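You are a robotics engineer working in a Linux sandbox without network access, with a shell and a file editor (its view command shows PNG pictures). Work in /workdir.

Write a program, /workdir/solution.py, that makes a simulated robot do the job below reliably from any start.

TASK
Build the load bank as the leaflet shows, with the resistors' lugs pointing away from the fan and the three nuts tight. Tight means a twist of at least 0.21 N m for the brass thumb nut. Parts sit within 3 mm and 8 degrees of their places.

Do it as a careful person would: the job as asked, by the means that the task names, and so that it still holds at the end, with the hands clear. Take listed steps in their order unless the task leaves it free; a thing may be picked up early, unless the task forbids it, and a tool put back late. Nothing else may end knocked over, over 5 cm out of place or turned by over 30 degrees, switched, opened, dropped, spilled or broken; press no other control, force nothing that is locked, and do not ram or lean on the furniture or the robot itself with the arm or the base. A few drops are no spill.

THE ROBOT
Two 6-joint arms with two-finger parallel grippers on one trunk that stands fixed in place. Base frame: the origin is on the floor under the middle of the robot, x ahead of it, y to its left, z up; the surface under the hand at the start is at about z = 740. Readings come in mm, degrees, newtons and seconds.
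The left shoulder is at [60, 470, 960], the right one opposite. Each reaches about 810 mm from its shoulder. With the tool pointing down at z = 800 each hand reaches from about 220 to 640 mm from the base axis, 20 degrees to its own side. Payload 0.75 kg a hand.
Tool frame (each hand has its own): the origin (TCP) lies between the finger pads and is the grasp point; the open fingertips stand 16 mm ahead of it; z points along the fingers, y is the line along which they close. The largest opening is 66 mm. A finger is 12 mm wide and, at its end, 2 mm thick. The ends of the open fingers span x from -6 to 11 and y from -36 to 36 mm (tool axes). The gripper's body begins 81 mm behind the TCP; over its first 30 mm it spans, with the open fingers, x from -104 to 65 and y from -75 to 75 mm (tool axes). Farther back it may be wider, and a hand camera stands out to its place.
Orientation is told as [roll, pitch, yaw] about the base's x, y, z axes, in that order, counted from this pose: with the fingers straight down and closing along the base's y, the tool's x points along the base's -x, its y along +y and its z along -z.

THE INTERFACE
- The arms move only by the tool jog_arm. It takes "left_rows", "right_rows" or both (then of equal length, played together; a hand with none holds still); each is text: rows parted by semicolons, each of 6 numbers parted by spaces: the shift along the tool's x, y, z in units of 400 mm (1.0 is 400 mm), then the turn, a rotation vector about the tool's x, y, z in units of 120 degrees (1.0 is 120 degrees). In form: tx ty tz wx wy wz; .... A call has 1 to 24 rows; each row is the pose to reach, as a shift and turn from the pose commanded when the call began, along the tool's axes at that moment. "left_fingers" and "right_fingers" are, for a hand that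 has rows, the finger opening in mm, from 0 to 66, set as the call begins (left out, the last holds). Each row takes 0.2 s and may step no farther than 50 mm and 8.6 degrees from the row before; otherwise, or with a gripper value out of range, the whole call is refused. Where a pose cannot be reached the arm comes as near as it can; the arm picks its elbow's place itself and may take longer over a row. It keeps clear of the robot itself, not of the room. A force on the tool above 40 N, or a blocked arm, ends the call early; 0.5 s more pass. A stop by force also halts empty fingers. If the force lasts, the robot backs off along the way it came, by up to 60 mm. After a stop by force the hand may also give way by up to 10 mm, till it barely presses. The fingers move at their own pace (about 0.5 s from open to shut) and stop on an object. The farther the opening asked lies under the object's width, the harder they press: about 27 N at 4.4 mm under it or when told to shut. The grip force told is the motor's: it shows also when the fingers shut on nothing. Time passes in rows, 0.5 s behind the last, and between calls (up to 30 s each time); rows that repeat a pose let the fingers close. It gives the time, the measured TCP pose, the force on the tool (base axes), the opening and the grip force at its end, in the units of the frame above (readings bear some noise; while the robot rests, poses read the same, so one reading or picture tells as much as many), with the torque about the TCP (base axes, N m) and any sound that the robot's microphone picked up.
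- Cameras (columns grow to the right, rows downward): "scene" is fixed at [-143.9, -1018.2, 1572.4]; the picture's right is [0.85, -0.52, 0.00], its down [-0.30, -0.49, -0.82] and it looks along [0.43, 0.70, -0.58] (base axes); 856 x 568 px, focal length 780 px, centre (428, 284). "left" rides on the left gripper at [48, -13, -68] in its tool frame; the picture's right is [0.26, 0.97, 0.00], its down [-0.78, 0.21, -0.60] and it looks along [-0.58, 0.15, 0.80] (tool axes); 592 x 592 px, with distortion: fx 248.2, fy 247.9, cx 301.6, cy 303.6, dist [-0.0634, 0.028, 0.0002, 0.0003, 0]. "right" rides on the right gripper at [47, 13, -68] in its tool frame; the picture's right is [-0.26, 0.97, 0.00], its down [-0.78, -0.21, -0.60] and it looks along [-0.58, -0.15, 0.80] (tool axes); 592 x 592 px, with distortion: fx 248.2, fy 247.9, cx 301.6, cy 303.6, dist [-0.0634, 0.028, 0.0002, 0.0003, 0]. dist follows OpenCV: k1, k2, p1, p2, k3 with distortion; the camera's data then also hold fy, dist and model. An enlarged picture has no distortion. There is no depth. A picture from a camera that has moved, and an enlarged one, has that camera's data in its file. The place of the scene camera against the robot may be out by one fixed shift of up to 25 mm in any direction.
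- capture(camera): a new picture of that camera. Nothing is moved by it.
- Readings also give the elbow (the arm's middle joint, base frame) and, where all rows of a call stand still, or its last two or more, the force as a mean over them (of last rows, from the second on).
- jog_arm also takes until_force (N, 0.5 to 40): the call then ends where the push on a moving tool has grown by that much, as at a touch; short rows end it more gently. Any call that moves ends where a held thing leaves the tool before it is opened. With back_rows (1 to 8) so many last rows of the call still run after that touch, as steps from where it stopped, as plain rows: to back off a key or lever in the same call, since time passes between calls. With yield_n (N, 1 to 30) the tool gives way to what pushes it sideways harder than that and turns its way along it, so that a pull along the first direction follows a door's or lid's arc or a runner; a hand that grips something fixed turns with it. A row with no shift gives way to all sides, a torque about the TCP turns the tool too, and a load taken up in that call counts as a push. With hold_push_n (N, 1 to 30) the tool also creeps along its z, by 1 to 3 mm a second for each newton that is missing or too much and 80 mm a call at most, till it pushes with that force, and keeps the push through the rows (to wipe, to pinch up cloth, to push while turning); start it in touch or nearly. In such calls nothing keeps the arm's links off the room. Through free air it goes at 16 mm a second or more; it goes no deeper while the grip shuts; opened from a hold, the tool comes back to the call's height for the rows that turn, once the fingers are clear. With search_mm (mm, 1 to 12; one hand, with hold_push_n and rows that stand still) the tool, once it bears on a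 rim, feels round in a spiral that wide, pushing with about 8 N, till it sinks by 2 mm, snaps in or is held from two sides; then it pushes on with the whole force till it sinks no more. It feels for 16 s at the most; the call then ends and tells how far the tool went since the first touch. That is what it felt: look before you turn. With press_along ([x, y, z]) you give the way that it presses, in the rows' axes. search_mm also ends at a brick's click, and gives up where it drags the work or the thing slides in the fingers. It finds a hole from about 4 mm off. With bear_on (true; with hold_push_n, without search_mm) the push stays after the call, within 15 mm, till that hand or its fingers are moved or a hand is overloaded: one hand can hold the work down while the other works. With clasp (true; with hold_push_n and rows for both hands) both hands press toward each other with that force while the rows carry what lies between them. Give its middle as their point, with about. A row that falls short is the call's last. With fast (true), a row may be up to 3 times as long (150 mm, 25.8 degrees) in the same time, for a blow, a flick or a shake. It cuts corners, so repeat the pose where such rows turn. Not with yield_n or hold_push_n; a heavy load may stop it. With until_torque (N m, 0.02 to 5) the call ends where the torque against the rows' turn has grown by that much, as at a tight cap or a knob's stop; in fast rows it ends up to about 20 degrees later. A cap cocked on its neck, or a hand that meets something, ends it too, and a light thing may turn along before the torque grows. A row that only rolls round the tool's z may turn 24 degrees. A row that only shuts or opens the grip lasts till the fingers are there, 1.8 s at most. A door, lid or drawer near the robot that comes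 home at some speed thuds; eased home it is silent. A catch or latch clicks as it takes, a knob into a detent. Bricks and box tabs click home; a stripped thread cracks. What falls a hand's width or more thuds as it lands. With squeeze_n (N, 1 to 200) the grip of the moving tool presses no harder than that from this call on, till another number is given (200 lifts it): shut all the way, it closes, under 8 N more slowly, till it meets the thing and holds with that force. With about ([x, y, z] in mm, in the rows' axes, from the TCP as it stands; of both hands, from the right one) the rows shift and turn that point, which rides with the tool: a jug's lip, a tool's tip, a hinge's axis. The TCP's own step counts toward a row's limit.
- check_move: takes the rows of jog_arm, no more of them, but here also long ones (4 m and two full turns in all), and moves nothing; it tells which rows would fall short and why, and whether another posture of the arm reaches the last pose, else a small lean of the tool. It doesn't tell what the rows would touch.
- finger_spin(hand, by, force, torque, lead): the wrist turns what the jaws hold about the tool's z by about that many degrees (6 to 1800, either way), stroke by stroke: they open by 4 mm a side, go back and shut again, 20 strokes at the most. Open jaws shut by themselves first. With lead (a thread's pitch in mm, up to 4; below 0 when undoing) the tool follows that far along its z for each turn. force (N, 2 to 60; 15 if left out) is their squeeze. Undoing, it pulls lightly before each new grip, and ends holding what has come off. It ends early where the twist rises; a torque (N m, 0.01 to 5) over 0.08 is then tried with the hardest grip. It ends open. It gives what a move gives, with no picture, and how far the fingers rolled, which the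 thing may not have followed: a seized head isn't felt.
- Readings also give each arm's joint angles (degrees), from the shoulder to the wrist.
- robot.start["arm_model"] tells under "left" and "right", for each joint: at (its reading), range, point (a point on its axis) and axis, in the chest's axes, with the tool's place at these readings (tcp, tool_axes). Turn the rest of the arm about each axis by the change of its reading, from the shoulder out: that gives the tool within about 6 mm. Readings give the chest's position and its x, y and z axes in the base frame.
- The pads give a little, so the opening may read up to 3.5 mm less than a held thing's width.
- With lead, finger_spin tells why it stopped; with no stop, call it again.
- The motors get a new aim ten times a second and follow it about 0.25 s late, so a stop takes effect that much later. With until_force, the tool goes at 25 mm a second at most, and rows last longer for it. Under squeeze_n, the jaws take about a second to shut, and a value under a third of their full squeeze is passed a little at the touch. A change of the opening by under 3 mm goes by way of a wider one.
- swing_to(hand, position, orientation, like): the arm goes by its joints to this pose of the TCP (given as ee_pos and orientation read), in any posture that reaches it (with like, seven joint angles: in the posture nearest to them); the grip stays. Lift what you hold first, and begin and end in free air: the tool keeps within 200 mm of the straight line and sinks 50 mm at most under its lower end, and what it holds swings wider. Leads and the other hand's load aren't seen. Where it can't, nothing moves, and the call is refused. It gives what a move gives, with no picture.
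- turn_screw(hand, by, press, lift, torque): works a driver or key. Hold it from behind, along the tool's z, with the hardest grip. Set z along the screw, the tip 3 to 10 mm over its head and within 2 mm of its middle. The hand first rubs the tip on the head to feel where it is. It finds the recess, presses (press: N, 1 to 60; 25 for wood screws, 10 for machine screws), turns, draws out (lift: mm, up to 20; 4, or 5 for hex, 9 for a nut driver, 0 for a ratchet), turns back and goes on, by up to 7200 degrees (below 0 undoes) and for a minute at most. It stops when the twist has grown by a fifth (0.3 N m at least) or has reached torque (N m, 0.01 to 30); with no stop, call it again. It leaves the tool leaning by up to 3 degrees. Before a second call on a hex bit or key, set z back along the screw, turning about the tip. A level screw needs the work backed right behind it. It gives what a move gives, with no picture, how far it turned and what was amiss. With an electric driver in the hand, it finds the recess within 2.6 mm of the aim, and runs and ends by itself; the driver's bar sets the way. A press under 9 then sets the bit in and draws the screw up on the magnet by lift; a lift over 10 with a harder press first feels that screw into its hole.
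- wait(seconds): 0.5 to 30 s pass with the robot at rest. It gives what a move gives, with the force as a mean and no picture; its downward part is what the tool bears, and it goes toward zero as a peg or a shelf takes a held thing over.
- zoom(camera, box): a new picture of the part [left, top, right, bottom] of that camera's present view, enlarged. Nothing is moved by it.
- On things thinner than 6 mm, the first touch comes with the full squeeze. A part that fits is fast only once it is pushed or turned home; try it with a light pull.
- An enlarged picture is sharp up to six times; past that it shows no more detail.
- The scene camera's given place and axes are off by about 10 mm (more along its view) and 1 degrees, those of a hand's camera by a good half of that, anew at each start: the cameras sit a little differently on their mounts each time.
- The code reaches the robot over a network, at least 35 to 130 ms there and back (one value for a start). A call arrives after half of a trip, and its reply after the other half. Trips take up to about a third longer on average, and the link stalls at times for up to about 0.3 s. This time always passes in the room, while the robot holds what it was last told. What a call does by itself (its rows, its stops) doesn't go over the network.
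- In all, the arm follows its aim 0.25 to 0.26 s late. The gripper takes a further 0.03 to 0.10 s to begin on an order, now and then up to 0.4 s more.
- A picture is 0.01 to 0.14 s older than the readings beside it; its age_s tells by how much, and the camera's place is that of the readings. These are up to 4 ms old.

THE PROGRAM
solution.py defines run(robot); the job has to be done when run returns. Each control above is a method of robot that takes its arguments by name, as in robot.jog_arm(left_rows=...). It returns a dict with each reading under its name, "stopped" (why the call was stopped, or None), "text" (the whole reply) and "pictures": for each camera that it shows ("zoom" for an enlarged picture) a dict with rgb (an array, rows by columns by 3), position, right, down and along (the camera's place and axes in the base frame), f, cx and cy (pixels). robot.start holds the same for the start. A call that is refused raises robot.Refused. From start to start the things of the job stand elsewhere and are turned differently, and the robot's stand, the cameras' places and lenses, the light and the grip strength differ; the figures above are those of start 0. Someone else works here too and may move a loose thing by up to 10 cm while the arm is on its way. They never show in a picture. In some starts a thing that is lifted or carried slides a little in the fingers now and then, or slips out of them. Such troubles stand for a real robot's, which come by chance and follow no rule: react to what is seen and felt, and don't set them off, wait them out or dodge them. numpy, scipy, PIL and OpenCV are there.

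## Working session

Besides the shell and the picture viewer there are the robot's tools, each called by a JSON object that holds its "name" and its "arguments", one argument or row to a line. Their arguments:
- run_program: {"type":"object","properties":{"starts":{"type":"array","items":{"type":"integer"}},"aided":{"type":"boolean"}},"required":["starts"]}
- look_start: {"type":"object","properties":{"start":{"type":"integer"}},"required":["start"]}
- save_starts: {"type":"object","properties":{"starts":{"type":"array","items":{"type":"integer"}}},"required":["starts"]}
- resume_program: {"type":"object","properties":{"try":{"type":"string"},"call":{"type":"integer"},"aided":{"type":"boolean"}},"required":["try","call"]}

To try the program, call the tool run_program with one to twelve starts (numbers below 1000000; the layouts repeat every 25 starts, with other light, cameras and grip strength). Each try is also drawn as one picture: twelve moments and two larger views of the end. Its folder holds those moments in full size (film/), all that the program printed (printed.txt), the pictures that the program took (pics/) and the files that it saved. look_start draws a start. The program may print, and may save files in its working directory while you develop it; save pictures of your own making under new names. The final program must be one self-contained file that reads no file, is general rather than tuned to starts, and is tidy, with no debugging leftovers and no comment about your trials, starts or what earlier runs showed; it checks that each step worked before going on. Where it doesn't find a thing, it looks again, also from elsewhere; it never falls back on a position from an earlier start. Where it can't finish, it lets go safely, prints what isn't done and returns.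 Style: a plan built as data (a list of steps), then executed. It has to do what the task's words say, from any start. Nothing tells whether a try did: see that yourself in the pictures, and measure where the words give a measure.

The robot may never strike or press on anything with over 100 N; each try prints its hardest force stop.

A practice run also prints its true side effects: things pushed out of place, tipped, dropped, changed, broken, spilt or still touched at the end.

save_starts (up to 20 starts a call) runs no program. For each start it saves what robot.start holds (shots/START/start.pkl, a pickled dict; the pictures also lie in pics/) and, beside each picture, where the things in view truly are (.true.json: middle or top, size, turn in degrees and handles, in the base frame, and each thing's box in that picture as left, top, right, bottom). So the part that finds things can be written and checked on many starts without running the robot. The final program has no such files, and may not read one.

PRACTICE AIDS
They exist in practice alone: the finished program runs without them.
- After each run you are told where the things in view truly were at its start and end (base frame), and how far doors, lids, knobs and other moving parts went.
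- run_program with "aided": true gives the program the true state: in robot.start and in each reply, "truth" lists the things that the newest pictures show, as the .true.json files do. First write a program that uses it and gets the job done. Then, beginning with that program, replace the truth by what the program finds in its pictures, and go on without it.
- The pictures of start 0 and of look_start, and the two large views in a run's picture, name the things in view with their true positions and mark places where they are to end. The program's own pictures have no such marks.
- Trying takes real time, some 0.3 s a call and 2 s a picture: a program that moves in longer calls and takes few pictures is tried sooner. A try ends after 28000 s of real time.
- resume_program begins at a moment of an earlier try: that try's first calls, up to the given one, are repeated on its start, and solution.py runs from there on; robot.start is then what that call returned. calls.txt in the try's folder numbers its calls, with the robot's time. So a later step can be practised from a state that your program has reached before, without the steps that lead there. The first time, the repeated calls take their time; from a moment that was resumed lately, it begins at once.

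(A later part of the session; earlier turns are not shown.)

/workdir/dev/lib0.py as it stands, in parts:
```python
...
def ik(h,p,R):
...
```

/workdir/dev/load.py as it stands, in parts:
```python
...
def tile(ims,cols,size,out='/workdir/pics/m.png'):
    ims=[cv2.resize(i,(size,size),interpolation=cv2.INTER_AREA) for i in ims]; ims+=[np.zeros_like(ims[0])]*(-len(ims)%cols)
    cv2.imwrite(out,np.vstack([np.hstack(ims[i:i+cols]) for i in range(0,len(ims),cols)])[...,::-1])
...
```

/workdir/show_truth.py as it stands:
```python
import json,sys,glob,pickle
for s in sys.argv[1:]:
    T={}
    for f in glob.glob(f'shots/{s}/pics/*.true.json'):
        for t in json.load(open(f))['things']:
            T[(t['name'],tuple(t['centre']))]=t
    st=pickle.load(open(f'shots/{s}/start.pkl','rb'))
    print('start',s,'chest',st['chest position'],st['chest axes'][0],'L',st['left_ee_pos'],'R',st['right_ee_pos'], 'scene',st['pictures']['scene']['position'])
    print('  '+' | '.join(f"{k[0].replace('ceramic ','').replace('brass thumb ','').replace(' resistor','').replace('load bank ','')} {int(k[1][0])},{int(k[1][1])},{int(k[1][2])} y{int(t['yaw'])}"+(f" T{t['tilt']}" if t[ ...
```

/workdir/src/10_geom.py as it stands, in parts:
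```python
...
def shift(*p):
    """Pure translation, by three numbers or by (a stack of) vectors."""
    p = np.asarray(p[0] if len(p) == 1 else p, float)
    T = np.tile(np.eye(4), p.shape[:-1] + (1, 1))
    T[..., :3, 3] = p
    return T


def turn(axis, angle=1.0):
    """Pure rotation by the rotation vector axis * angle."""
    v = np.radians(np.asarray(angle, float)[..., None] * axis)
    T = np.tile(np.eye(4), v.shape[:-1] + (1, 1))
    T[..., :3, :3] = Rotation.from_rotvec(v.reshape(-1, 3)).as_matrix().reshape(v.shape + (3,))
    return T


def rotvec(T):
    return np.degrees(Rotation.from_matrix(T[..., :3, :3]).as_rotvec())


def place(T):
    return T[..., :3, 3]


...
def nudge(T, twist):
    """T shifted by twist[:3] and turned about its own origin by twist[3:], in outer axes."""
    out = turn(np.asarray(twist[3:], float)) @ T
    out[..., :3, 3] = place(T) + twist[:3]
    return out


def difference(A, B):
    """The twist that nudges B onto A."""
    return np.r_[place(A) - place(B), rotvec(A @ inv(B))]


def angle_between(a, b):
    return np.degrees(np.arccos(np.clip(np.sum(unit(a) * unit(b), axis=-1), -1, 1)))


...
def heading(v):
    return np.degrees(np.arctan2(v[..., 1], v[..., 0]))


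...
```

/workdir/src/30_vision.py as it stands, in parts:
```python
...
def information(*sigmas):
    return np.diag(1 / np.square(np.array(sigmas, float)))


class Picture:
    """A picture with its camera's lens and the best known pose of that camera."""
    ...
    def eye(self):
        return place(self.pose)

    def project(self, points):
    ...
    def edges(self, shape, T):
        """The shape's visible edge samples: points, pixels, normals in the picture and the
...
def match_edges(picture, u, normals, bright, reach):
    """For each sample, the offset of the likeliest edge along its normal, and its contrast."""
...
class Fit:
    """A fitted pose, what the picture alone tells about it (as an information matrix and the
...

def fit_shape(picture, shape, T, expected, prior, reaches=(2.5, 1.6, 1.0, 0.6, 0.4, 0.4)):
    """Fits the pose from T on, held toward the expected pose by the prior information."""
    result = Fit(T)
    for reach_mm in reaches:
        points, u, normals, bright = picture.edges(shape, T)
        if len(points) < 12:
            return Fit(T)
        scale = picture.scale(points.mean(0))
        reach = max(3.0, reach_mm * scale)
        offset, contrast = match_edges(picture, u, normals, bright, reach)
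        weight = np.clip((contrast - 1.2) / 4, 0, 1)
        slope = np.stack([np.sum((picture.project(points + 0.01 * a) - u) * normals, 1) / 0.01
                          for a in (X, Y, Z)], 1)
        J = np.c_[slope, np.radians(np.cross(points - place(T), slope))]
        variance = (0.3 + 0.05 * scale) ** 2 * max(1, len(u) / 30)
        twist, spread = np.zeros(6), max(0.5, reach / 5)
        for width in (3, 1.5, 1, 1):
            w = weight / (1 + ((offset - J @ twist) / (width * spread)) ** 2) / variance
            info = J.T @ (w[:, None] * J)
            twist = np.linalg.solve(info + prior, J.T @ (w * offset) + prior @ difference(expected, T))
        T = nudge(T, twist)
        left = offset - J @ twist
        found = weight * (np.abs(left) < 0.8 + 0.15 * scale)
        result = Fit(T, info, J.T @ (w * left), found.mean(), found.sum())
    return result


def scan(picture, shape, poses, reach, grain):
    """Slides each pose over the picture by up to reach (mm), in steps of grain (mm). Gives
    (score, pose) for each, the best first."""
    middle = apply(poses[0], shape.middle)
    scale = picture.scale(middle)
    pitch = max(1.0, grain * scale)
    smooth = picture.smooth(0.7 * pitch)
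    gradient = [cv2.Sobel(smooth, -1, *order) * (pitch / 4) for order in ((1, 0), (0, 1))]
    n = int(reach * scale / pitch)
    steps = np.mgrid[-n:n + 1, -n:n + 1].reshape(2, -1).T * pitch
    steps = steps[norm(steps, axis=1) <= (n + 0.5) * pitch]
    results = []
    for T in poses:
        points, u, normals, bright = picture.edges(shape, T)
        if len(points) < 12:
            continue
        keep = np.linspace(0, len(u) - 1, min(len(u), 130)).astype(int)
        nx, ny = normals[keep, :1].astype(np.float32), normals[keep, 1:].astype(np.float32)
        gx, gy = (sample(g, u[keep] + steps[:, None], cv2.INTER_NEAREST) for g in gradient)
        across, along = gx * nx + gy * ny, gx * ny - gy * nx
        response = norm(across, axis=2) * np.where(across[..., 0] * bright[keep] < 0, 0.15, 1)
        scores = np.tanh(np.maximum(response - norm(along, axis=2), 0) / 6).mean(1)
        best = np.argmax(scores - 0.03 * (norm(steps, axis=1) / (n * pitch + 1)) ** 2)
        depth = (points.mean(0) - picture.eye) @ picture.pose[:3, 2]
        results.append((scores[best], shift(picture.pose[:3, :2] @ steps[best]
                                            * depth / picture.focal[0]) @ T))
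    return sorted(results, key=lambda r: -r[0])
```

View /workdir/start0/pics/000_scene.png

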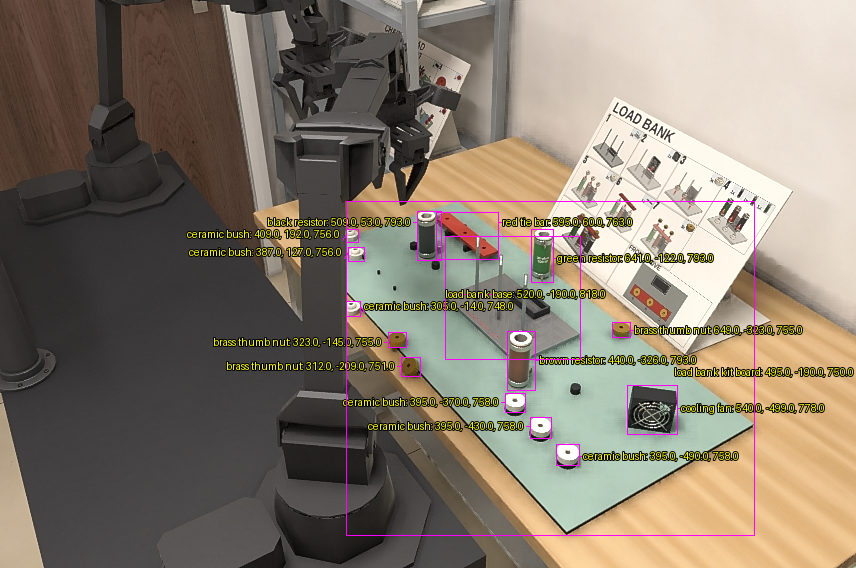

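```bash
cd /workdir && python3 show_truth.py 0 1 2 3 4 5 6 7 8 9 10 11 12; ls pics; cat dev/e3.py dev/e4.py
```

```text
start 0 chest [0.1, 0.1, 960.0] [1.0, -0.0004, 0.0] L [329.7, 131.7, 1044.8] R [330.4, -127.7, 1034.2] scene [ -143.9 -1018.2  1572.4]
  black 509,53,793 y82 | nut 312,-209,751 y-108 T40 | nut 323,-145,755 y-117 | nut 649,-323,755 y-18 | brown 440,-326,793 y95 | bush 305,-14,748 y-118 | bush 387,127,756 y71 | bush 395,-490,758 y180 T180 | bush 395,-430,758 y180 T180 | bush 395,-370,758 y180 T180 | bush 409,192,756 y115 | cooling fan 540,-499,778 y136 | green 641,-122,793 y-34 | base 520,-190,818 y-90 | kit board 495,-190,750 y-90 | red tie bar 595,60,763 y-90
start 1 chest [-0.2, -0.1, 960.1] [1.0, -0.0004, 0.0] L [365.9, 203.2, 1039.9] R [325.0, -139.8, 1059.5] scene [ 151.4  386.4 1603.8]
  black 495,71,793 y-50 | nut 300,-266,747 y-29 | nut 377,-173,755 y-168 | nut 472,-261,755 y-101 | brown 563,-403,793 y140 | bush 302,-48,748 y-77 | bush 387,298,756 y150 | bush 395,-390,758 y180 T180 | bush 395,-330,758 y180 T180 | bush 395,-270,758 y180 T180 | bush 402,65,756 y110 | cooling fan 619,-67,778 y-93 | green 467,264,793 y-54 | base 520,-90,818 y-90 | kit board 495,-90,750 y-90 | red tie bar 595,160,763 y-90
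start 2 chest [0.0, 0.1, 960.2] [1.0, 0.0, 0.0] L [404.2, 301.4, 990.0] R [350.4, -46.7, 961.4] scene [ 4.0000e-01 -1.1707e+03  1.9385e+03]
  black 336,263,793 y83 | nut 313,31,752 y78 T47 | nut 402,26,755 y-174 | nut 502,-139,755 y-12 | brown 444,-268,793 y8 | bush 304,-83,748 y-160 | bush 327,330,756 y-129 | bush 395,-290,758 y180 T180 | bush 395,-230,758 y180 T180 | bush 395,-170,758 y180 T180 | bush 656,292,756 y36 | cooling fan 549,-254,778 y-90 | green 655,73,793 y-18 | base 520,10,818 y-90 | kit board 495,10,750 y-90 | red tie bar 595,260,763 y-90
start 3 chest [0.0, 0.1, 960.1] [1.0, -0.0004, 0.0] L [327.3, 261.1, 1055.9] R [282.6, -65.8, 1083.0] scene [ 136.4 -879.  1746.6]
  black 605,77,793 y145 | nut 287,-306,755 y-177 | nut 293,46,755 y-26 | nut 608,143,755 y-62 | brown 313,-431,793 y6 | bush 345,-340,758 y180 T180 | bush 345,-280,758 y180 T180 | bush 345,-220,758 y180 T180 | bush 423,322,756 y122 | bush 497,150,756 y179 | bush 596,-52,756 y-128 | cooling fan 599,-217,778 y-63 | green 403,127,793 y-33 | base 470,-40,818 y-90 | kit board 445,-40,750 y-90 | red tie bar 545,210,763 y-90
start 4 chest [-0.0, 0.1, 960.0] [1.0, -0.0004, 0.0] L [390.5, 148.4, 962.4] R [384.3, -164.4, 984.3] scene [ 196.8 -830.7 1341.9]
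  black 350,164,793 y13 | nut 310,-249,751 y52 T30 | nut 351,-172,755 y152 | nut 525,-487,755 y64 | brown 322,-411,793 y-148 | bush 353,-75,756 y-168 | bush 395,-490,758 y180 T180 | bush 395,-430,758 y180 T180 | bush 395,-370,758 y180 T180 | bush 439,10,756 y-3 | bush 541,121,756 y-152 | cooling fan 641,-454,778 y112 | green 526,42,793 y167 | base 520,-190,818 y-90 | kit board 495,-190,750 y-90 | red tie bar 595,60,763 y-90
start 5 chest [0.1, -0.1, 959.8] [1.0, -0.0004, 0.0] L [320.2, 152.1, 1048.4] R [279.0, -78.3, 1048.0] scene [ 243.6 -732.7 1432. ]
  black 607,46,793 y94 | nut 277,54,755 y-167 | nut 499,-435,755 y-9 | nut 601,-230,755 y-125 | brown 308,-260,793 y-115 | bush 319,138,756 y65 | bush 345,-440,758 y180 T180 | bush 345,-380,758 y180 T180 | bush 345,-320,758 y180 T180 | bush 350,197,756 y-105 | bush 494,26,756 y157 | cooling fan 501,-293,778 y-138 | green 407,241,793 y157 | base 470,-140,818 y-90 | kit board 445,-140,750 y-90 | red tie bar 545,110,763 y-90
start 6 chest [0.1, 0.0, 960.0] [1.0, -0.0004, 0.0] L [330.6, 127.7, 1040.3] R [325.5, -139.7, 1025.2] scene [ 268.8 -843.1 1476. ]
  black 428,91,793 y82 | nut 299,-287,754 y84 T90 | nut 390,-118,755 y-70 | nut 657,-188,755 y128 | brown 480,-506,793 y-172 | bush 301,166,748 y158 | bush 392,-31,756 y-128 | bush 395,-440,758 y180 T180 | bush 395,-380,758 y180 T180 | bush 395,-320,758 y180 T180 | bush 643,100,756 y-2 | cooling fan 587,-470,778 y177 | green 630,-119,793 y108 | base 520,-140,818 y-90 | kit board 495,-140,750 y-90 | red tie bar 595,110,763 y-90
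start 7 chest [-0.1, 0.0, 960.0] [1.0, -0.0004, 0.0] L [386.6, 231.3, 1050.1] R [384.8, -162.7, 963.4] scene [  176.3 -1386.2  1829.8]
  black 448,49,793 y-86 | nut 322,-380,755 y-79 | nut 399,-123,755 y29 | nut 609,-246,755 y93 | brown 405,-15,793 y142 | bush 309,185,753 y132 T20 | bush 332,-97,756 y36 | bush 395,-390,758 y180 T180 | bush 395,-330,758 y180 T180 | bush 395,-270,758 y180 T180 | bush 527,94,756 y58 | cooling fan 478,-400,778 y134 | green 643,-25,793 y-28 | base 520,-90,818 y-90 | kit board 495,-90,750 y-90 | red tie bar 595,160,763 y-90
start 8 chest [0.0, 0.1, 960.0] [1.0, -0.0004, 0.0] L [272.1, 100.7, 1059.5] R [392.2, -144.0, 962.6] scene [ 408.1  496.2 1447.3]
  black 333,45,793 y-65 | nut 411,15,755 y78 | nut 422,-58,755 y78 | nut 668,-69,755 y-100 | brown 566,-452,793 y-61 | bush 395,-490,758 y180 T180 | bush 395,-430,758 y180 T180 | bush 395,-370,758 y180 T180 | bush 458,120,756 y46 | bush 516,169,756 y-32 | bush 659,-140,756 y27 | cooling fan 378,-295,778 y-152 | green 400,141,793 y-98 | base 520,-190,818 y-90 | kit board 495,-190,750 y-90 | red tie bar 595,60,763 y-90
start 9 chest [-0.1, -0.1, 959.8] [1.0, -0.0004, 0.0] L [330.2, 127.4, 993.7] R [314.5, -162.7, 1070.1] scene [ -89.5  372.5 1903.5]
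  black 389,120,793 y28 | nut 314,-11,752 y99 T51 | nut 339,212,755 y-76 | nut 499,-466,755 y-34 | brown 389,-521,793 y151 | bush 305,-226,752 y22 T17 | bush 390,-23,756 y63 | bush 395,-440,758 y180 T180 | bush 395,-380,758 y180 T180 | bush 395,-320,758 y180 T180 | bush 452,232,756 y96 | cooling fan 635,-232,778 y107 | green 665,109,793 y2 | base 520,-140,818 y-90 | kit board 495,-140,750 y-90 | red tie bar 595,110,763 y-90
start 10 chest [-0.1, -0.1, 960.0] [1.0, -0.0004, 0.0] L [357.8, 324.2, 1074.9] R [285.8, -49.1, 1045.6] scene [-100.9  658.7 1871.7]
  black 502,374,793 y56 | nut 344,112,755 y12 | nut 347,-106,755 y-178 | nut 651,-85,755 y-131 | brown 330,-342,793 y-100 | bush 306,-41,753 y61 T17 | bush 308,358,753 y-153 T18 | bush 395,-290,758 y180 T180 | bush 395,-230,758 y180 T180 | bush 395,-170,758 y180 T180 | bush 666,284,756 y-12 | cooling fan 547,-318,778 y66 | green 361,48,793 y-38 | base 520,10,818 y-90 | kit board 495,10,750 y-90 | red tie bar 595,260,763 y-90
start 11 chest [0.0, -0.1, 960.1] [1.0, -0.0004, 0.0] L [389.0, 326.2, 988.2] R [348.2, -60.6, 961.6] scene [ 236.9 -740.5 1328.5]
  black 267,357,753 y-176 T90 | nut 263,108,752 y69 T47 | nut 275,2,755 y166 | nut 293,50,755 y-8 | brown 588,-164,793 y-44 | bush 263,-94,754 y69 T26 | bush 320,148,756 y100 | bush 345,-390,758 y180 T180 | bush 345,-330,758 y180 T180 | bush 345,-270,758 y180 T180 | bush 429,247,756 y115 | cooling fan 347,-96,778 y139 | green 349,-174,793 y-30 | base 470,-90,818 y-90 | kit board 445,-90,750 y-90 | red tie bar 545,160,763 y-90
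start 12 chest [-0.1, 0.0, 960.1] [1.0, 0.0, 0.0] L [297.9, 192.4, 1087.6] R [282.2, -66.5, 1061.5] scene [ -11.  -214.7 2082.8]
  black 296,148,793 y-173 | nut 274,82,755 y142 | nut 387,267,755 y-143 | nut 391,127,755 y-74 | brown 298,-22,793 y20 | bush 278,-88,756 y-121 | bush 326,262,756 y111 | bush 345,-390,758 y-180 T180 | bush 345,-330,758 y-180 T180 | bush 345,-270,758 y-180 T180 | bush 383,179,756 y179 | cooling fan 606,-160,778 y-102 | green 439,61,793 y98 | base 470,-90,818 y-90 | kit board 445,-90,750 y-90 | red tie bar 545,160,763 y-90
m.png
m1.png
m2.png
def run(robot):
    b=Bot(robot); T=robot.start['truth']; t0=time.time()
    B=np.array(find(T,'bank base')[0]['centre']); B[2]=800
    b.move('left',[300,300,1080],rpy2R([0,0,0]),step=48)
    def go(h,p,a,yaw=0):
        R=lean(h,p,a,yaw)
        while ik(h,np.array(p,float)+[5,0,0],R) is None: a+=3; R=lean(h,p,a,yaw)
        b.move(h,p,R,step=48,astep=8.4,hold=1)
    for h in('right','left'):
        s=1 if h=='right' else -1
        for d,a,yaw in [([-150,-60*s,300],0,-45*s),([-60,-30*s,170],0,-45*s),([-25,0,135],10,0),([-25,-60*s,135],0,40*s),([-60,-100*s,160],30,0),([-80,-130*s,140],10,-90*s)]:
            go(h,B+d,a,yaw); keep(b,h,'base',b.cap(h)); zoomat(b,h,B,130,'basez')
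        go(h,[330,-250*s,1080],0,-40*s); keep(b,h,'survey',b.cap(h))
        if h=='left':
            for n in ['bush','black','bar']:
                t=find(T,n)[0]; c=np.array(t['centre'])
                go(h,np.r_[c[:2],960],0); go(h,np.r_[c[:2],max(830,t['foot_top_z'][1]+45)],0); zoomat(b,h,c,t['size'][0]*.5+25,n); go(h,np.r_[c[:2],960],0)
            go(h,[330,250,1080],0,40)
    h='right'
    for n,i,yaw in [('fan',0,0),('fan',0,-110),('fan',0,70),('bush',1,0),('nut',1,0),('nut',0,0),('brown',0,0),('brown',0,-110)]:
        t=find(T,n)[i]; c=np.array(t['centre'])
        go(h,np.r_[c[:2],940],0,yaw); go(h,np.r_[c[:2],t['foot_top_z'][1]+45],0,yaw); zoomat(b,h,c,t['size'][2]*.5+20,n); go(h,np.r_[c[:2],940],0,yaw)
    # push the base sideways by the outer rod
    go(h,B+[-25,-110,140],0,-30); b.move(h,fingers=0,hold=2); go(h,B+[-25,-110,10],0,-30)
    b.show(h); p,R=b.cmd[h]
    keep(b,'scene','sc',b.cap('scene'))
    go(h,B+[-25,-130,10],0,-30); go(h,B+[-25,-130,-31],0,-30); b.show(h)
    r=b.move(h,B+[-25,-80,-31],step=5,until_force=25); b.show(h); print(r['text'][:200])
    keep(b,'scene','sc',b.cap('scene'))
    go(h,B+[-25,-130,140],0,-30)
    pickle.dump(b.log,open('log.pkl','wb')); print(time.time()-t0)
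def run(robot):
    b=Bot(robot); T=robot.start['truth']; t0=time.time()
    B=np.array(find(T,'bank base')[0]['centre']); B[2]=800
    def go(h,p,a,yaw=0):
        R=lean(h,p,a,yaw)
        while ik(h,np.array(p,float)+[5,0,0],R) is None: a+=3; R=lean(h,p,a,yaw)
        b.move(h,p,R,step=48,astep=8.4,hold=1)
    go('left',[330,300,1060],0,40)
    for h in('right','left'):
        s=1 if h=='right' else -1
        go(h,[400,-200*s,1060],0,-40*s); keep(b,h,'survey',b.cap(h))
        go(h,[330,-250*s,980],-10,-40*s)
        for w in(66,44,22):
            b.move(h,fingers=w,hold=2); keep(b,h,'finger',b.zoom(h,[130,160,470,500]))
        b.move(h,fingers=66,hold=1)
        if (h=='right')==(B[1]<-20):
            p=B+[-50,-30*s,150]; d=p[:2]-SH[h][:2]; p[:2]=SH[h][:2]+unit(d)*min(np.linalg.norm(d),550)
            for yaw in(-120,-60,0,60,120,0):
                go(h,p,0,yaw); keep(b,h,'roll',b.zoom(h,[80,0,520,440]))
            q0=ik(h,*b.cmd[h])
            for j in(0,3,4,5):
                for d in(2,-2):
                    q=q0.copy(); q[j]+=d; b.move(h,*fk(h,q)); b.move(h,*fk(h,q0)); keep(b,h,f'play{j}',b.zoom(h,[130,0,470,340]))
        go(h,[330,-300*s,1060],0,-40*s)
    pickle.dump(b.log,open('log.pkl','wb'))
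```

```bash
cd /workdir && cat > dev/a10.py <<'E'
import pickle,sys
sys.path.insert(0,'/workdir/dev')
from lib0 import *
import glob
for f in sorted(glob.glob('/workdir/runs/00[67]*/log.pkl'))[:1]+['/workdir/runs/007_start2/log.pkl']:
    L=pickle.load(open(f,'rb'))
    for e in L:
        if e['tag'] in('basez',) or e['tag'].startswith('play') or e['tag']=='finger': continue
        qc=ik(e['h'],*e['cmd']); qr=ik(e['h'],*e['pose'])
        if qc is None or qr is None: continue
        print(e['h'][0],e['tag'][:6].ljust(6),qr.round(0),(qc-qr).round(2),np.abs(qr-e['q']).max().round(2))
E
python3 dev/a10.py; cat dev/e2.py
```

```text
r base   [35.  6. 77.  0. 99. 45.] [ 0.02 -0.97 -0.6  -0.22  0.08 -0.06] 0.25
r base   [32. 23. 74.  0. 83. 45.] [-0.08  0.25  0.34 -0.36 -0.52  0.16] 0.24
r base   [33. 26. 76.  0. 67.  0.] [-0.02  0.91  0.21 -0.27 -0.32 -0.18] 0.17
r base   [ 27.  27.  74.   1.  78. -40.] [-0.21  0.53 -0.18 -0.69 -0.   -0.39] 0.26
r base   [ 24.   2. 114.   2.  35.  -1.] [ 0.06 -1.26 -0.06 -1.5   0.02  1.17] 0.23
r base   [ 21.   6. 106.   1.  58.  89.] [ 0.12  0.66 -0.31 -0.87  0.14  1.13] 0.08
r survey [39. -1. 90.  1. 93. 40.] [ 0.4  -1.   -0.86 -0.53  0.61 -0.09] 0.11
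l base   [-63.  47.  19.   0.  70. -45.] [-0.03 -0.87  2.67 -0.16 -1.96  0.39] 0.09
l base   [-58.  59.  27.   0.  41. -45.] [ 0.38 -1.32  2.74 -0.22 -1.79 -0.01] 0.45
l base   [-57.  70.  23.   1.  15.  -1.] [ 0.27 -1.81  3.85 -1.14 -2.14  1.1 ] 0.45
l base   [-54.  65.  23.   0.  46.  39.] [ 0.23 -2.37  0.79 -0.36 -0.16  0.84] 0.23
l base   [-54.  54.  33.  -0.  59.   0.] [-0.1  -2.72  1.53  0.05 -0.9  -0.39] 0.13
l base   [-54.  56.  25.   0.  77. -90.] [ 0.09 -0.87  1.49 -0.1  -0.82 -0.28] 0.12
l survey [-39.  -2.  90.  -1.  92. -40.] [-0.05 -0.55 -0.98  0.53  1.06 -0.06] 0.14
l bush   [-38.  28.  95.  -0.  57.  -0.] [-0.17  0.63  0.15  0.24 -0.08  0.04] 0.14
l black  [-43.  55.  35.  -0.  81.   0.] [-0.21  0.82 -0.61  0.21  0.2  -0.06] 0.37
l bar    [-37.  63.  32.  -0.  61.   0.] [-0.04 -0.42  1.1   0.45 -0.88 -0.19] 0.19
r fan    [-3. 31. 85.  1. 64. -0.] [-0.11  1.24 -1.19 -1.    0.14  0.38] 0.16
r fan    [ -4.  32.  84.   1.  64. 109.] [ 0.09  0.24 -0.04 -0.98  0.02  0.57] 0.13
r fan    [ -4.  32.  83.   1.  65. -71.] [ 0.13  0.21  0.5  -1.18 -0.44  0.59] 0.17
r bush   [ 16.  17. 120.   1.  43.  -1.] [ 0.39  0.12  0.45 -1.03  0.22  1.12] 0.11
r nut    [ 46.  17. 117.   0.  45.   0.] [-0.03  1.28 -0.41 -0.14  0.13 -0.04] 0.09
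r nut    [ 51.  26. 103.   0.  50.   0.] [-0.12  0.85  0.26 -0.12 -0.31 -0.26] 0.11
r brown  [ 21.  16. 102.   1.  62.  -0.] [-0.17  0.82  0.64 -0.57 -0.86  0.25] 0.13
r brown  [ 21.  16. 102.   1.  61. 110.] [ 0.12  0.93  0.05 -0.7  -0.03  0.5 ] 0.12
r sc     [21. 34. 89.  1. 57. 30.] [ 0.23  0.26  0.97 -0.72 -0.88  0.27] 0.07
r sc     [20. 33. 91.  2. 52. 26.] [0. 0. 0. 0. 0. 0.] 0.09
r survey [38. 16. 71.  0. 94. 40.] [-0.   -0.86 -0.27 -0.17  0.63  0.13] 0.22
l survey [-38.  14.  71.   0.  95. -40.] [-0.01  0.67 -0.51 -0.25  0.29  0.33] 0.16
l roll   [-46.  43.  44.   0.  93. 120.] [ 0.02  0.21 -0.06 -0.43  0.1   0.07] 0.13
l roll   [-46.  44.  43.   0.  93.  60.] [ 0.04 -0.22  0.7  -0.5  -0.43 -0.12] 0.17
l roll   [-46.  44.  43.   1.  93.   0.] [ 0.05 -0.28  0.75 -0.5  -0.46 -0.12] 0.12
l roll   [-46.  44.  43.   1.  93. -60.] [ 0.11 -0.29  0.7  -0.58 -0.42 -0.26] 0.17
l roll   [ -46.   44.   43.    0.   93. -120.] [ 0.1  -0.33  0.59 -0.4  -0.37 -0.05] 0.18
l roll   [-46.  44.  43.   0.  93.  -0.] [ 0.07 -0.31  0.39 -0.3  -0.18  0.32] 0.28
def run(robot):
    b=Bot(robot); h='right'
    b.move('left',[300,300,1050],rpy2R([0,0,0]))
    for P in ([480,-200,960],):
        R=rpy2R([0,0,0]); q0=ik(h,np.array(P,float),R)
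        r=b.upd(robot.swing_to(hand=h,position=P,orientation=[0,0,0])); b.cmd[h]=(np.array(P,float),R); rec(b,h,'swing')
        for k in range(6):
            b.upd(robot.wait(seconds=[.5,.5,1,2,4,8][k])); rec(b,h,'wait')
        for j in range(6):
            u=[.25,.2,.25,.4,.4,.4][j]
            for d in [1,2,3,4,5,6,12,11,10,9,8,7,6,5,4,3,2,-10,0]:
                q=q0.copy(); q[j]+=d*u
                b.move(h,*fk(h,q)); rec(b,h,f'j{j}')
                if d in(12,-10):
                    for k in range(3): b.upd(robot.wait(seconds=[.5,1.5,5][k])); rec(b,h,f'j{j}w')
    pickle.dump(b.log,open('log.pkl','wb'))
```

```bash
cd /workdir && python3 - <<'E'
s=open('src/30_vision.py').read()
a=s.index('def fit_shape'); b=s.index('def scan(')
new='''def fit_shape(views, T, expected, prior, reaches=(2.5, 1.6, 1.0, 0.6, 0.4, 0.4)):
    """Fits one pose to the views, which are (picture, shape) pairs. It begins at T and is
    held toward the expected pose by the prior information."""
    result = Fit(T)
    for reach in reaches:
        rows = [r for r in (edge_equations(*view, T, reach) for view in views) if r is not None]
        if not rows:
            return Fit(T)
        rows = np.concatenate(rows)
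        J, (offset, weight, spread, variance, slack) = rows[:, :6], rows[:, 6:].T
        twist = np.zeros(6)
        for width in (3, 1.5, 1, 1):
            w = weight / (1 + ((offset - J @ twist) / (width * spread)) ** 2) / variance
            info = J.T @ (w[:, None] * J)
            twist = np.linalg.solve(info + prior, J.T @ (w * offset) + prior @ difference(expected, T))
        T = nudge(T, twist)
        left = offset - J @ twist
        found = weight * (np.abs(left) < slack)
        result = Fit(T, info, J.T @ (w * left), found.mean(), found.sum())
    return result


def edge_equations(picture, shape, T, reach):
    """One row for each edge sample: how it moves with the pose, how far off the picture has
    it, its weight, the spread and variance of that offset, and what still counts as a hit."""
    points, u, normals, bright = picture.edges(shape, T)
    if len(points) < 12:
        return None
    scale = picture.scale(points.mean(0))
    reach = max(3.0, reach * scale)
    offset, contrast = match_edges(picture, u, normals, bright, reach)
    slope = np.stack([np.sum((picture.project(points + 0.01 * a) - u) * normals, 1) / 0.01
                      for a in (X, Y, Z)], 1)
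    noise = max(0.5, reach / 5), (0.3 + 0.05 * scale) ** 2 * max(1, len(u) / 30), 0.8 + 0.15 * scale
    return np.c_[slope, np.radians(np.cross(points - place(T), slope)), offset,
                 np.clip((contrast - 1.2) / 4, 0, 1), np.tile(noise, (len(u), 1))]


'''
open('src/30_vision.py','w').write(s[:a]+new+s[b:])
E
cat > src/40_arm.py <<'E'


# ======================================================================================
# The arms. Their joints are soft and stick, and their readings are some millimetres and
# degrees off; both are learnt as the work goes on.
# ======================================================================================

SHOULDER = {"left": np.array([60.0, 470, 960]), "right": np.array([60.0, -470, 960])}
UPPER_ARM, FOREARM, HAND = np.array([60.0, 0, 300]), 300.0, 199.7
JOINT_LOW = np.array([-170, -98, 24, -160, 10, -168])
JOINT_HIGH = np.array([170, 66, 168, 160, 120, 168])
DOWN = np.diag([-1.0, 1, -1, 1])
OPEN = 66.0


def links(name, q):
    """The frames of the six joints and of the tool, in the robot's base frame."""
    q = np.moveaxis(np.asarray(q, float), -1, 0)
    steps = [shift(SHOULDER[name]) @ turn(Z, q[0]), turn(Y, q[1]),
             shift(UPPER_ARM) @ turn(Y, q[2] - 90), shift(FOREARM * X) @ turn(X, q[3]),
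             turn(Y, q[4]), turn(X, q[5]), shift(HAND * X) @ turn(Y, 90)]
    return list(itertools.accumulate(steps, np.matmul))


def jacobian(name, q):
    """The tool's twist for one degree of each joint."""
    *frames, tool = links(name, q)
    axes = np.array([F[:3, :3] @ a for F, a in zip(frames, (Z, Y, Y, X, Y, X))])
    levers = place(tool) - place(np.array(frames))
    return np.c_[np.radians(np.cross(axes, levers)), axes].T


def joint_angles(name, T):
    """Inverse kinematics, with the elbow up. Past its reach the arm is told as straight."""
    wrist = place(T) - HAND * T[..., :3, 2] - SHOULDER[name]
    span, upper = norm(wrist, axis=-1), norm(UPPER_ARM)
    crank = np.degrees(np.arctan2(UPPER_ARM[0], UPPER_ARM[2]))
    raised = np.clip((upper ** 2 + span ** 2 - FOREARM ** 2) / (2 * upper * span), -1, 1)
    bent = np.clip((span ** 2 - upper ** 2 - FOREARM ** 2) / (2 * upper * FOREARM), -1, 1)
    waist = heading(wrist)
    shoulder = angle_between(wrist, Z) - np.degrees(np.arccos(raised)) - crank
    elbow = np.degrees(np.arccos(bent)) + crank
    M = turn(Y, 90 - shoulder - elbow) @ turn(Z, -waist) @ T @ turn(Y, -90)
    return np.stack([waist, shoulder, elbow, np.degrees(np.arctan2(M[..., 1, 0], -M[..., 2, 0])),
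                     angle_between(M[..., :3, 0], X),
                     np.degrees(np.arctan2(M[..., 0, 1], M[..., 0, 2]))], -1)


def camera_pose(data):
    u, _, v = np.linalg.svd(np.c_[data["right"], data["down"], data["along"]])
    T = shift(data["position"])
    T[:3, :3] = u @ v
    return T


def between(A, B, fractions):
    """Poses on the straight way from A to B."""
    twist = difference(B, A)
    return np.array([nudge(A, twist * f) for f in fractions])


class Deviation:
    """Kalman filter for the true tool pose against the one read. Its state: six joint offsets,
    four sags, a twist of the arm's stand, one of the tool, and a rest that drifts with motion."""

    PRIOR = np.r_[[1.0, 1.5, 1.5, 2, 2, 2.5], [0.7] * 4, [12, 12, 6, 0.3, 0.3, 1.5],
                  [0.7, 0.7, 0.7, 0.3, 0.3, 0.3], [0.8, 0.8, 0.8, 0.2, 0.2, 0.2]]

    def __init__(self, name):
        self.name, self.q = name, np.zeros(6)
        self.state, self.covariance = np.zeros(len(self.PRIOR)), np.diag(self.PRIOR ** 2)

    def basis(self, q):
        """The tool's twist (robot axes) for a unit of each state."""
        J, tool = jacobian(self.name, q), links(self.name, q)[-1]
        sags = J[:, 1:5] * J[2, 1:5] / (8, 5, 3, 3)
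        stand = shifted_twist(place(tool) - (450, 0, 750))
        return np.c_[J, sags, stand, np.kron(np.eye(2), tool[:3, :3]), np.eye(6)]

    def drift(self, q):
        kept = np.exp(-norm((q - self.q) * (1, 1, 1, 0.5, 0.5, 0.2)) / 40)
        scale = np.r_[np.ones(len(self.state) - 6), np.full(6, kept)]
        self.state, self.q = self.state * scale, q
        self.covariance = (self.covariance * np.outer(scale, scale)
                           + np.diag((1 - scale ** 2) * self.PRIOR ** 2))

    def update(self, H, info, pull):
        self.covariance = inv(inv(self.covariance) + H.T @ info @ H)
        self.state = self.state + self.covariance @ H.T @ pull


def shifted_twist(lever):
    """Takes a twist about a point to the same motion told about that point plus the lever."""
    M = np.eye(6)
    M[:3, 3:] = np.radians(np.cross(np.eye(3), lever)).T
    return M


class Arm:
    """One arm with its hand and camera. Poses given to it and by it are true tool poses in the
    kit frame; `command` and `reading` alone are in the robot's own terms."""

    STILL = np.array([0.02, 0.03, 0.03, 0.06, 0.06, 0.1])

    def __init__(self, cell, name):
        self.cell, self.name = cell, name
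        self.side = 1 if name == "left" else -1
        self.deviation = Deviation(name)
        self.command = self.reading
        self.mount = inv(self.reading) @ camera_pose(cell.last["pictures"][name])
        self.lens = {k: v for k, v in cell.last["pictures"][name].items()}
        self.way = np.zeros(6)
        self.held = None

    # ---- readings

    def read(self, key):
        return self.cell.last[f"{self.name}_{key}"]

    @property
    def reading(self):
        T = shift(self.read("ee_pos"))
        T[:3, :3] = Rotation.from_euler("xyz", self.read("orientation"), degrees=True).as_matrix()
        return T @ DOWN

    @property
    def q(self):
        return joint_angles(self.name, self.reading)

    @property
    def width(self):
        return self.read("width")

    @property
    def pose(self):
        twist = self.deviation.basis(self.q) @ self.deviation.state
        return inv(self.cell.frame) @ nudge(self.reading, twist)

    def joints(self, T):
        """The joint readings at which the tool truly is at T."""
        goal = self.cell.frame @ T
        q = joint_angles(self.name, goal)
        for _ in range(3):
            twist = self.deviation.basis(q) @ self.deviation.state
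            q = joint_angles(self.name, nudge(goal, -twist))
        return q

    # ---- motion

    def friction(self, q):
        """Middle and half width of the band by which each joint's command leads its reading."""
        return np.array([0, -1.3, -0.2, 0, 0, 0]), np.array([0.2, 1.2, 0.6, 0.4, 0.4, 0.3])

    def jog(self, commands, fingers=None, **options):
        """Plays command poses, one a row. Gives why it was stopped, or None."""
        rows = []
        for T in commands:
            before = rows[-1] if rows else self.command
            step = difference(T, before)
            n = int(max(norm(step[:3]) / 48, norm(step[3:]) / 8.3)) + 1
            rows += list(between(before, T, np.arange(1, n + 1) / n))
        if fingers is not None:
            options[f"{self.name}_fingers"] = float(np.clip(fingers, 0, OPEN))
        size = -(-len(rows) // -(-len(rows) // 24))
        for i in range(0, len(rows), size):
            part = inv(self.command) @ np.array(rows[i:i + size])
            numbers = np.c_[place(part) / 400, rotvec(part) / 120]
            text = "; ".join(" ".join(f"{x:.6f}" for x in row) for row in numbers)
            reply = self.cell.call("jog_arm", **{f"{self.name}_rows": text}, **options)
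            self.deviation.drift(self.q)
            if reply["stopped"]:
                self.command = self.reading
                return reply["stopped"]
            self.command = rows[i:i + size][-1]
        return None

    def follow(self, path, **options):
        """Takes the joints along a path, leading each by its friction."""
        commands, before = [], self.q
        for q in path:
            self.way = np.clip(self.way + (q - before) / self.STILL / 2, -1, 1)
            middle, half = self.friction(q)
            commands.append(links(self.name, q + middle + half * self.way)[-1])
            before = q
        stop = self.jog(commands, **options)
        self.cell.note("follow", self, goal=path[-1], way=self.way.copy(), stop=stop)
        return stop

    def sweep(self, q, speed=1.0, **options):
        """Goes to the joint angles on the straight way between them."""
        start = self.q
        J = jacobian(self.name, (start + q) / 2) @ (q - start)
        n = int(max(norm(J[:3]) / 30, norm(J[3:]) / 6, np.abs(q - start)[:3].max() / 4) / speed) + 1
        return self.follow(start + np.outer(eased(n), q - start), **options)

    def line(self, T, step=10.0, **options):
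        """Takes the tool straight to T, by up to step (mm) a row."""
        twist = difference(T, self.pose)
        n = int(max(norm(twist[:3]), 3 * norm(twist[3:])) / step) + 1
        return self.follow([self.joints(P) for P in between(self.pose, T, eased(n))], **options)

    def set_command(self, q):
        """Swings to the joint angles, which makes the commanded pose known again."""
        T = links(self.name, q)[-1]
        angles = Rotation.from_matrix((T @ DOWN)[:3, :3]).as_euler("xyz", degrees=True)
        self.cell.call("swing_to", hand=self.name, position=place(T).tolist(), orientation=angles.tolist())
        self.command, self.way = T, np.zeros(6)

    def fingers(self, width, rows=2, **options):
        return self.jog([self.command] * rows, fingers=width, **options)

    # ---- pictures

    def picture(self, box=None):
        if box is None:
            data = self.cell.call("capture", camera=self.name)["pictures"][self.name]
        else:
            data = self.cell.call("zoom", camera=self.name, box=[int(b) for b in box])["pictures"]["zoom"]
        self.cell.note("picture", self, data=data)
        return Picture(data, self.pose @ self.mount)

    def calibrate_camera(self):
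        """Finds where the camera sits against the fingers, from their outlines."""
        views = []
        for width in (18, 42, OPEN):
            self.fingers(width)
            picture = self.picture((130, 160, 470, 500))
            picture.pose = self.mount
            views.append((picture, fingers(self.width)))
        best = Fit(np.eye(4))
        for picture, shape in views[::-1]:
            ahead = [shift(self.mount[:3, 2] * d) for d in np.arange(-12, 12.1, 1.5)]
            for _, T in scan(picture, shape, ahead, 14, 0.6)[:2]:
                fit = fit_shape(views, T, np.eye(4), information(6, 6, 6, 0.7, 0.7, 0.7))
                best = max(best, fit, key=lambda f: f.quality)
        if best.quality > 0.5:
            self.mount = inv(best.pose) @ self.mount
        return best.quality


def eased(n):
    """Fractions of a way that begins and ends gently, in about n steps."""
    steps = np.minimum(np.minimum(np.arange(1, n + 3), np.arange(n + 2, 0, -1)), 2.5) if n > 1 else np.ones(1)
    return np.cumsum(steps) / steps.sum()
E
cat > build.sh <<'E'
#!/bin/bash
# build.sh [extra files]: src/*.py + extras -> solution.py
cd /workdir; cat src/*.py "$@" > solution.py && python3 -c "import ast;ast.parse(open('solution.py').read())" && wc -l solution.py
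E
chmod +x build.sh
cat > dev/e5.py <<'E'

import pickle,time
np.set_printoptions(precision=2,suppress=True,linewidth=200)
class Cell:
    def __init__(s,robot):
        s.robot=robot; s.last=dict(robot.start); s.frame=np.eye(4); s.log=[]; s.tag=''
        s.arms={n:Arm(s,n) for n in('left','right')}
    def call(s,name,**a):
        r=getattr(s.robot,name)(**a); s.last.update(r); return r
    def note(s,kind,arm,**k):
        s.log.append(dict(kind=kind,tag=s.tag,h=arm.name,t=s.last['clock'],reading=arm.reading,command=arm.command,mount=arm.mount,w=arm.width,F=arm.read('force'),truth=s.last.get('truth') if kind=='picture' else None,**k))
def aim(arm,p,lean,yaw=0):
    az=heading(np.asarray(p)-SHOULDER[arm.name]); return shift(p)@turn(Z,az)@turn(Y,-lean)@turn(Z,yaw)@DOWN
def run(robot):
    c=Cell(robot); B=np.array([t for t in robot.start['truth'] if 'bank base' in t['name']][0]['centre'])
    for a in c.arms.values():
        a.set_command(joint_angles(a.name,aim(a,[250,330*a.side,1060],0)))
    for a in c.arms.values():
        s=a.side
        a.sweep(a.joints(aim(a,[330,250*s,980],-10,40*s))); c.tag='finger'; print(a.name,a.calibrate_camera(),place(a.mount))
        c.tag='survey'
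        for p,l,y in(([400,80*s,1020],0,30*s),([400,-170 if s<0 else 120,1060],-8,-30*s),([400,330*s,1020],-5,22*s),([450,(500 if s<0 else 430)*s,1020],-12,-25*s)):
            a.sweep(a.joints(aim(a,p,l,y))); a.picture()
        c.tag='servo'; rng=np.random.default_rng(int(B[1]+500))
        for k in range(8):
            while 1:
                p=np.r_[rng.uniform(280,660),rng.uniform(-100,500)*s,rng.uniform(925,990)]; l=rng.uniform(0,45); T=aim(a,p,l,rng.uniform(-60,60)); q=a.joints(T)
                if (q>JOINT_LOW).all() and (q<JOINT_HIGH).all() and p[0]<560: break
            a.sweep(a.joints(shift(0,0,40)@T)); a.line(T)
            for d in ([0,0,-6],[3,0,0],[0,3,0],[-3,0,0],[0,-3,0],[0,0,20]):
                T=shift(d)@T; a.line(T)
        a.sweep(joint_angles(a.name,aim(a,[250,330*a.side,1060],0)))
    pickle.dump(c.log,open('log.pkl','wb'))
E
./build.sh dev/e5.py
```

```text
712 solution.py
```

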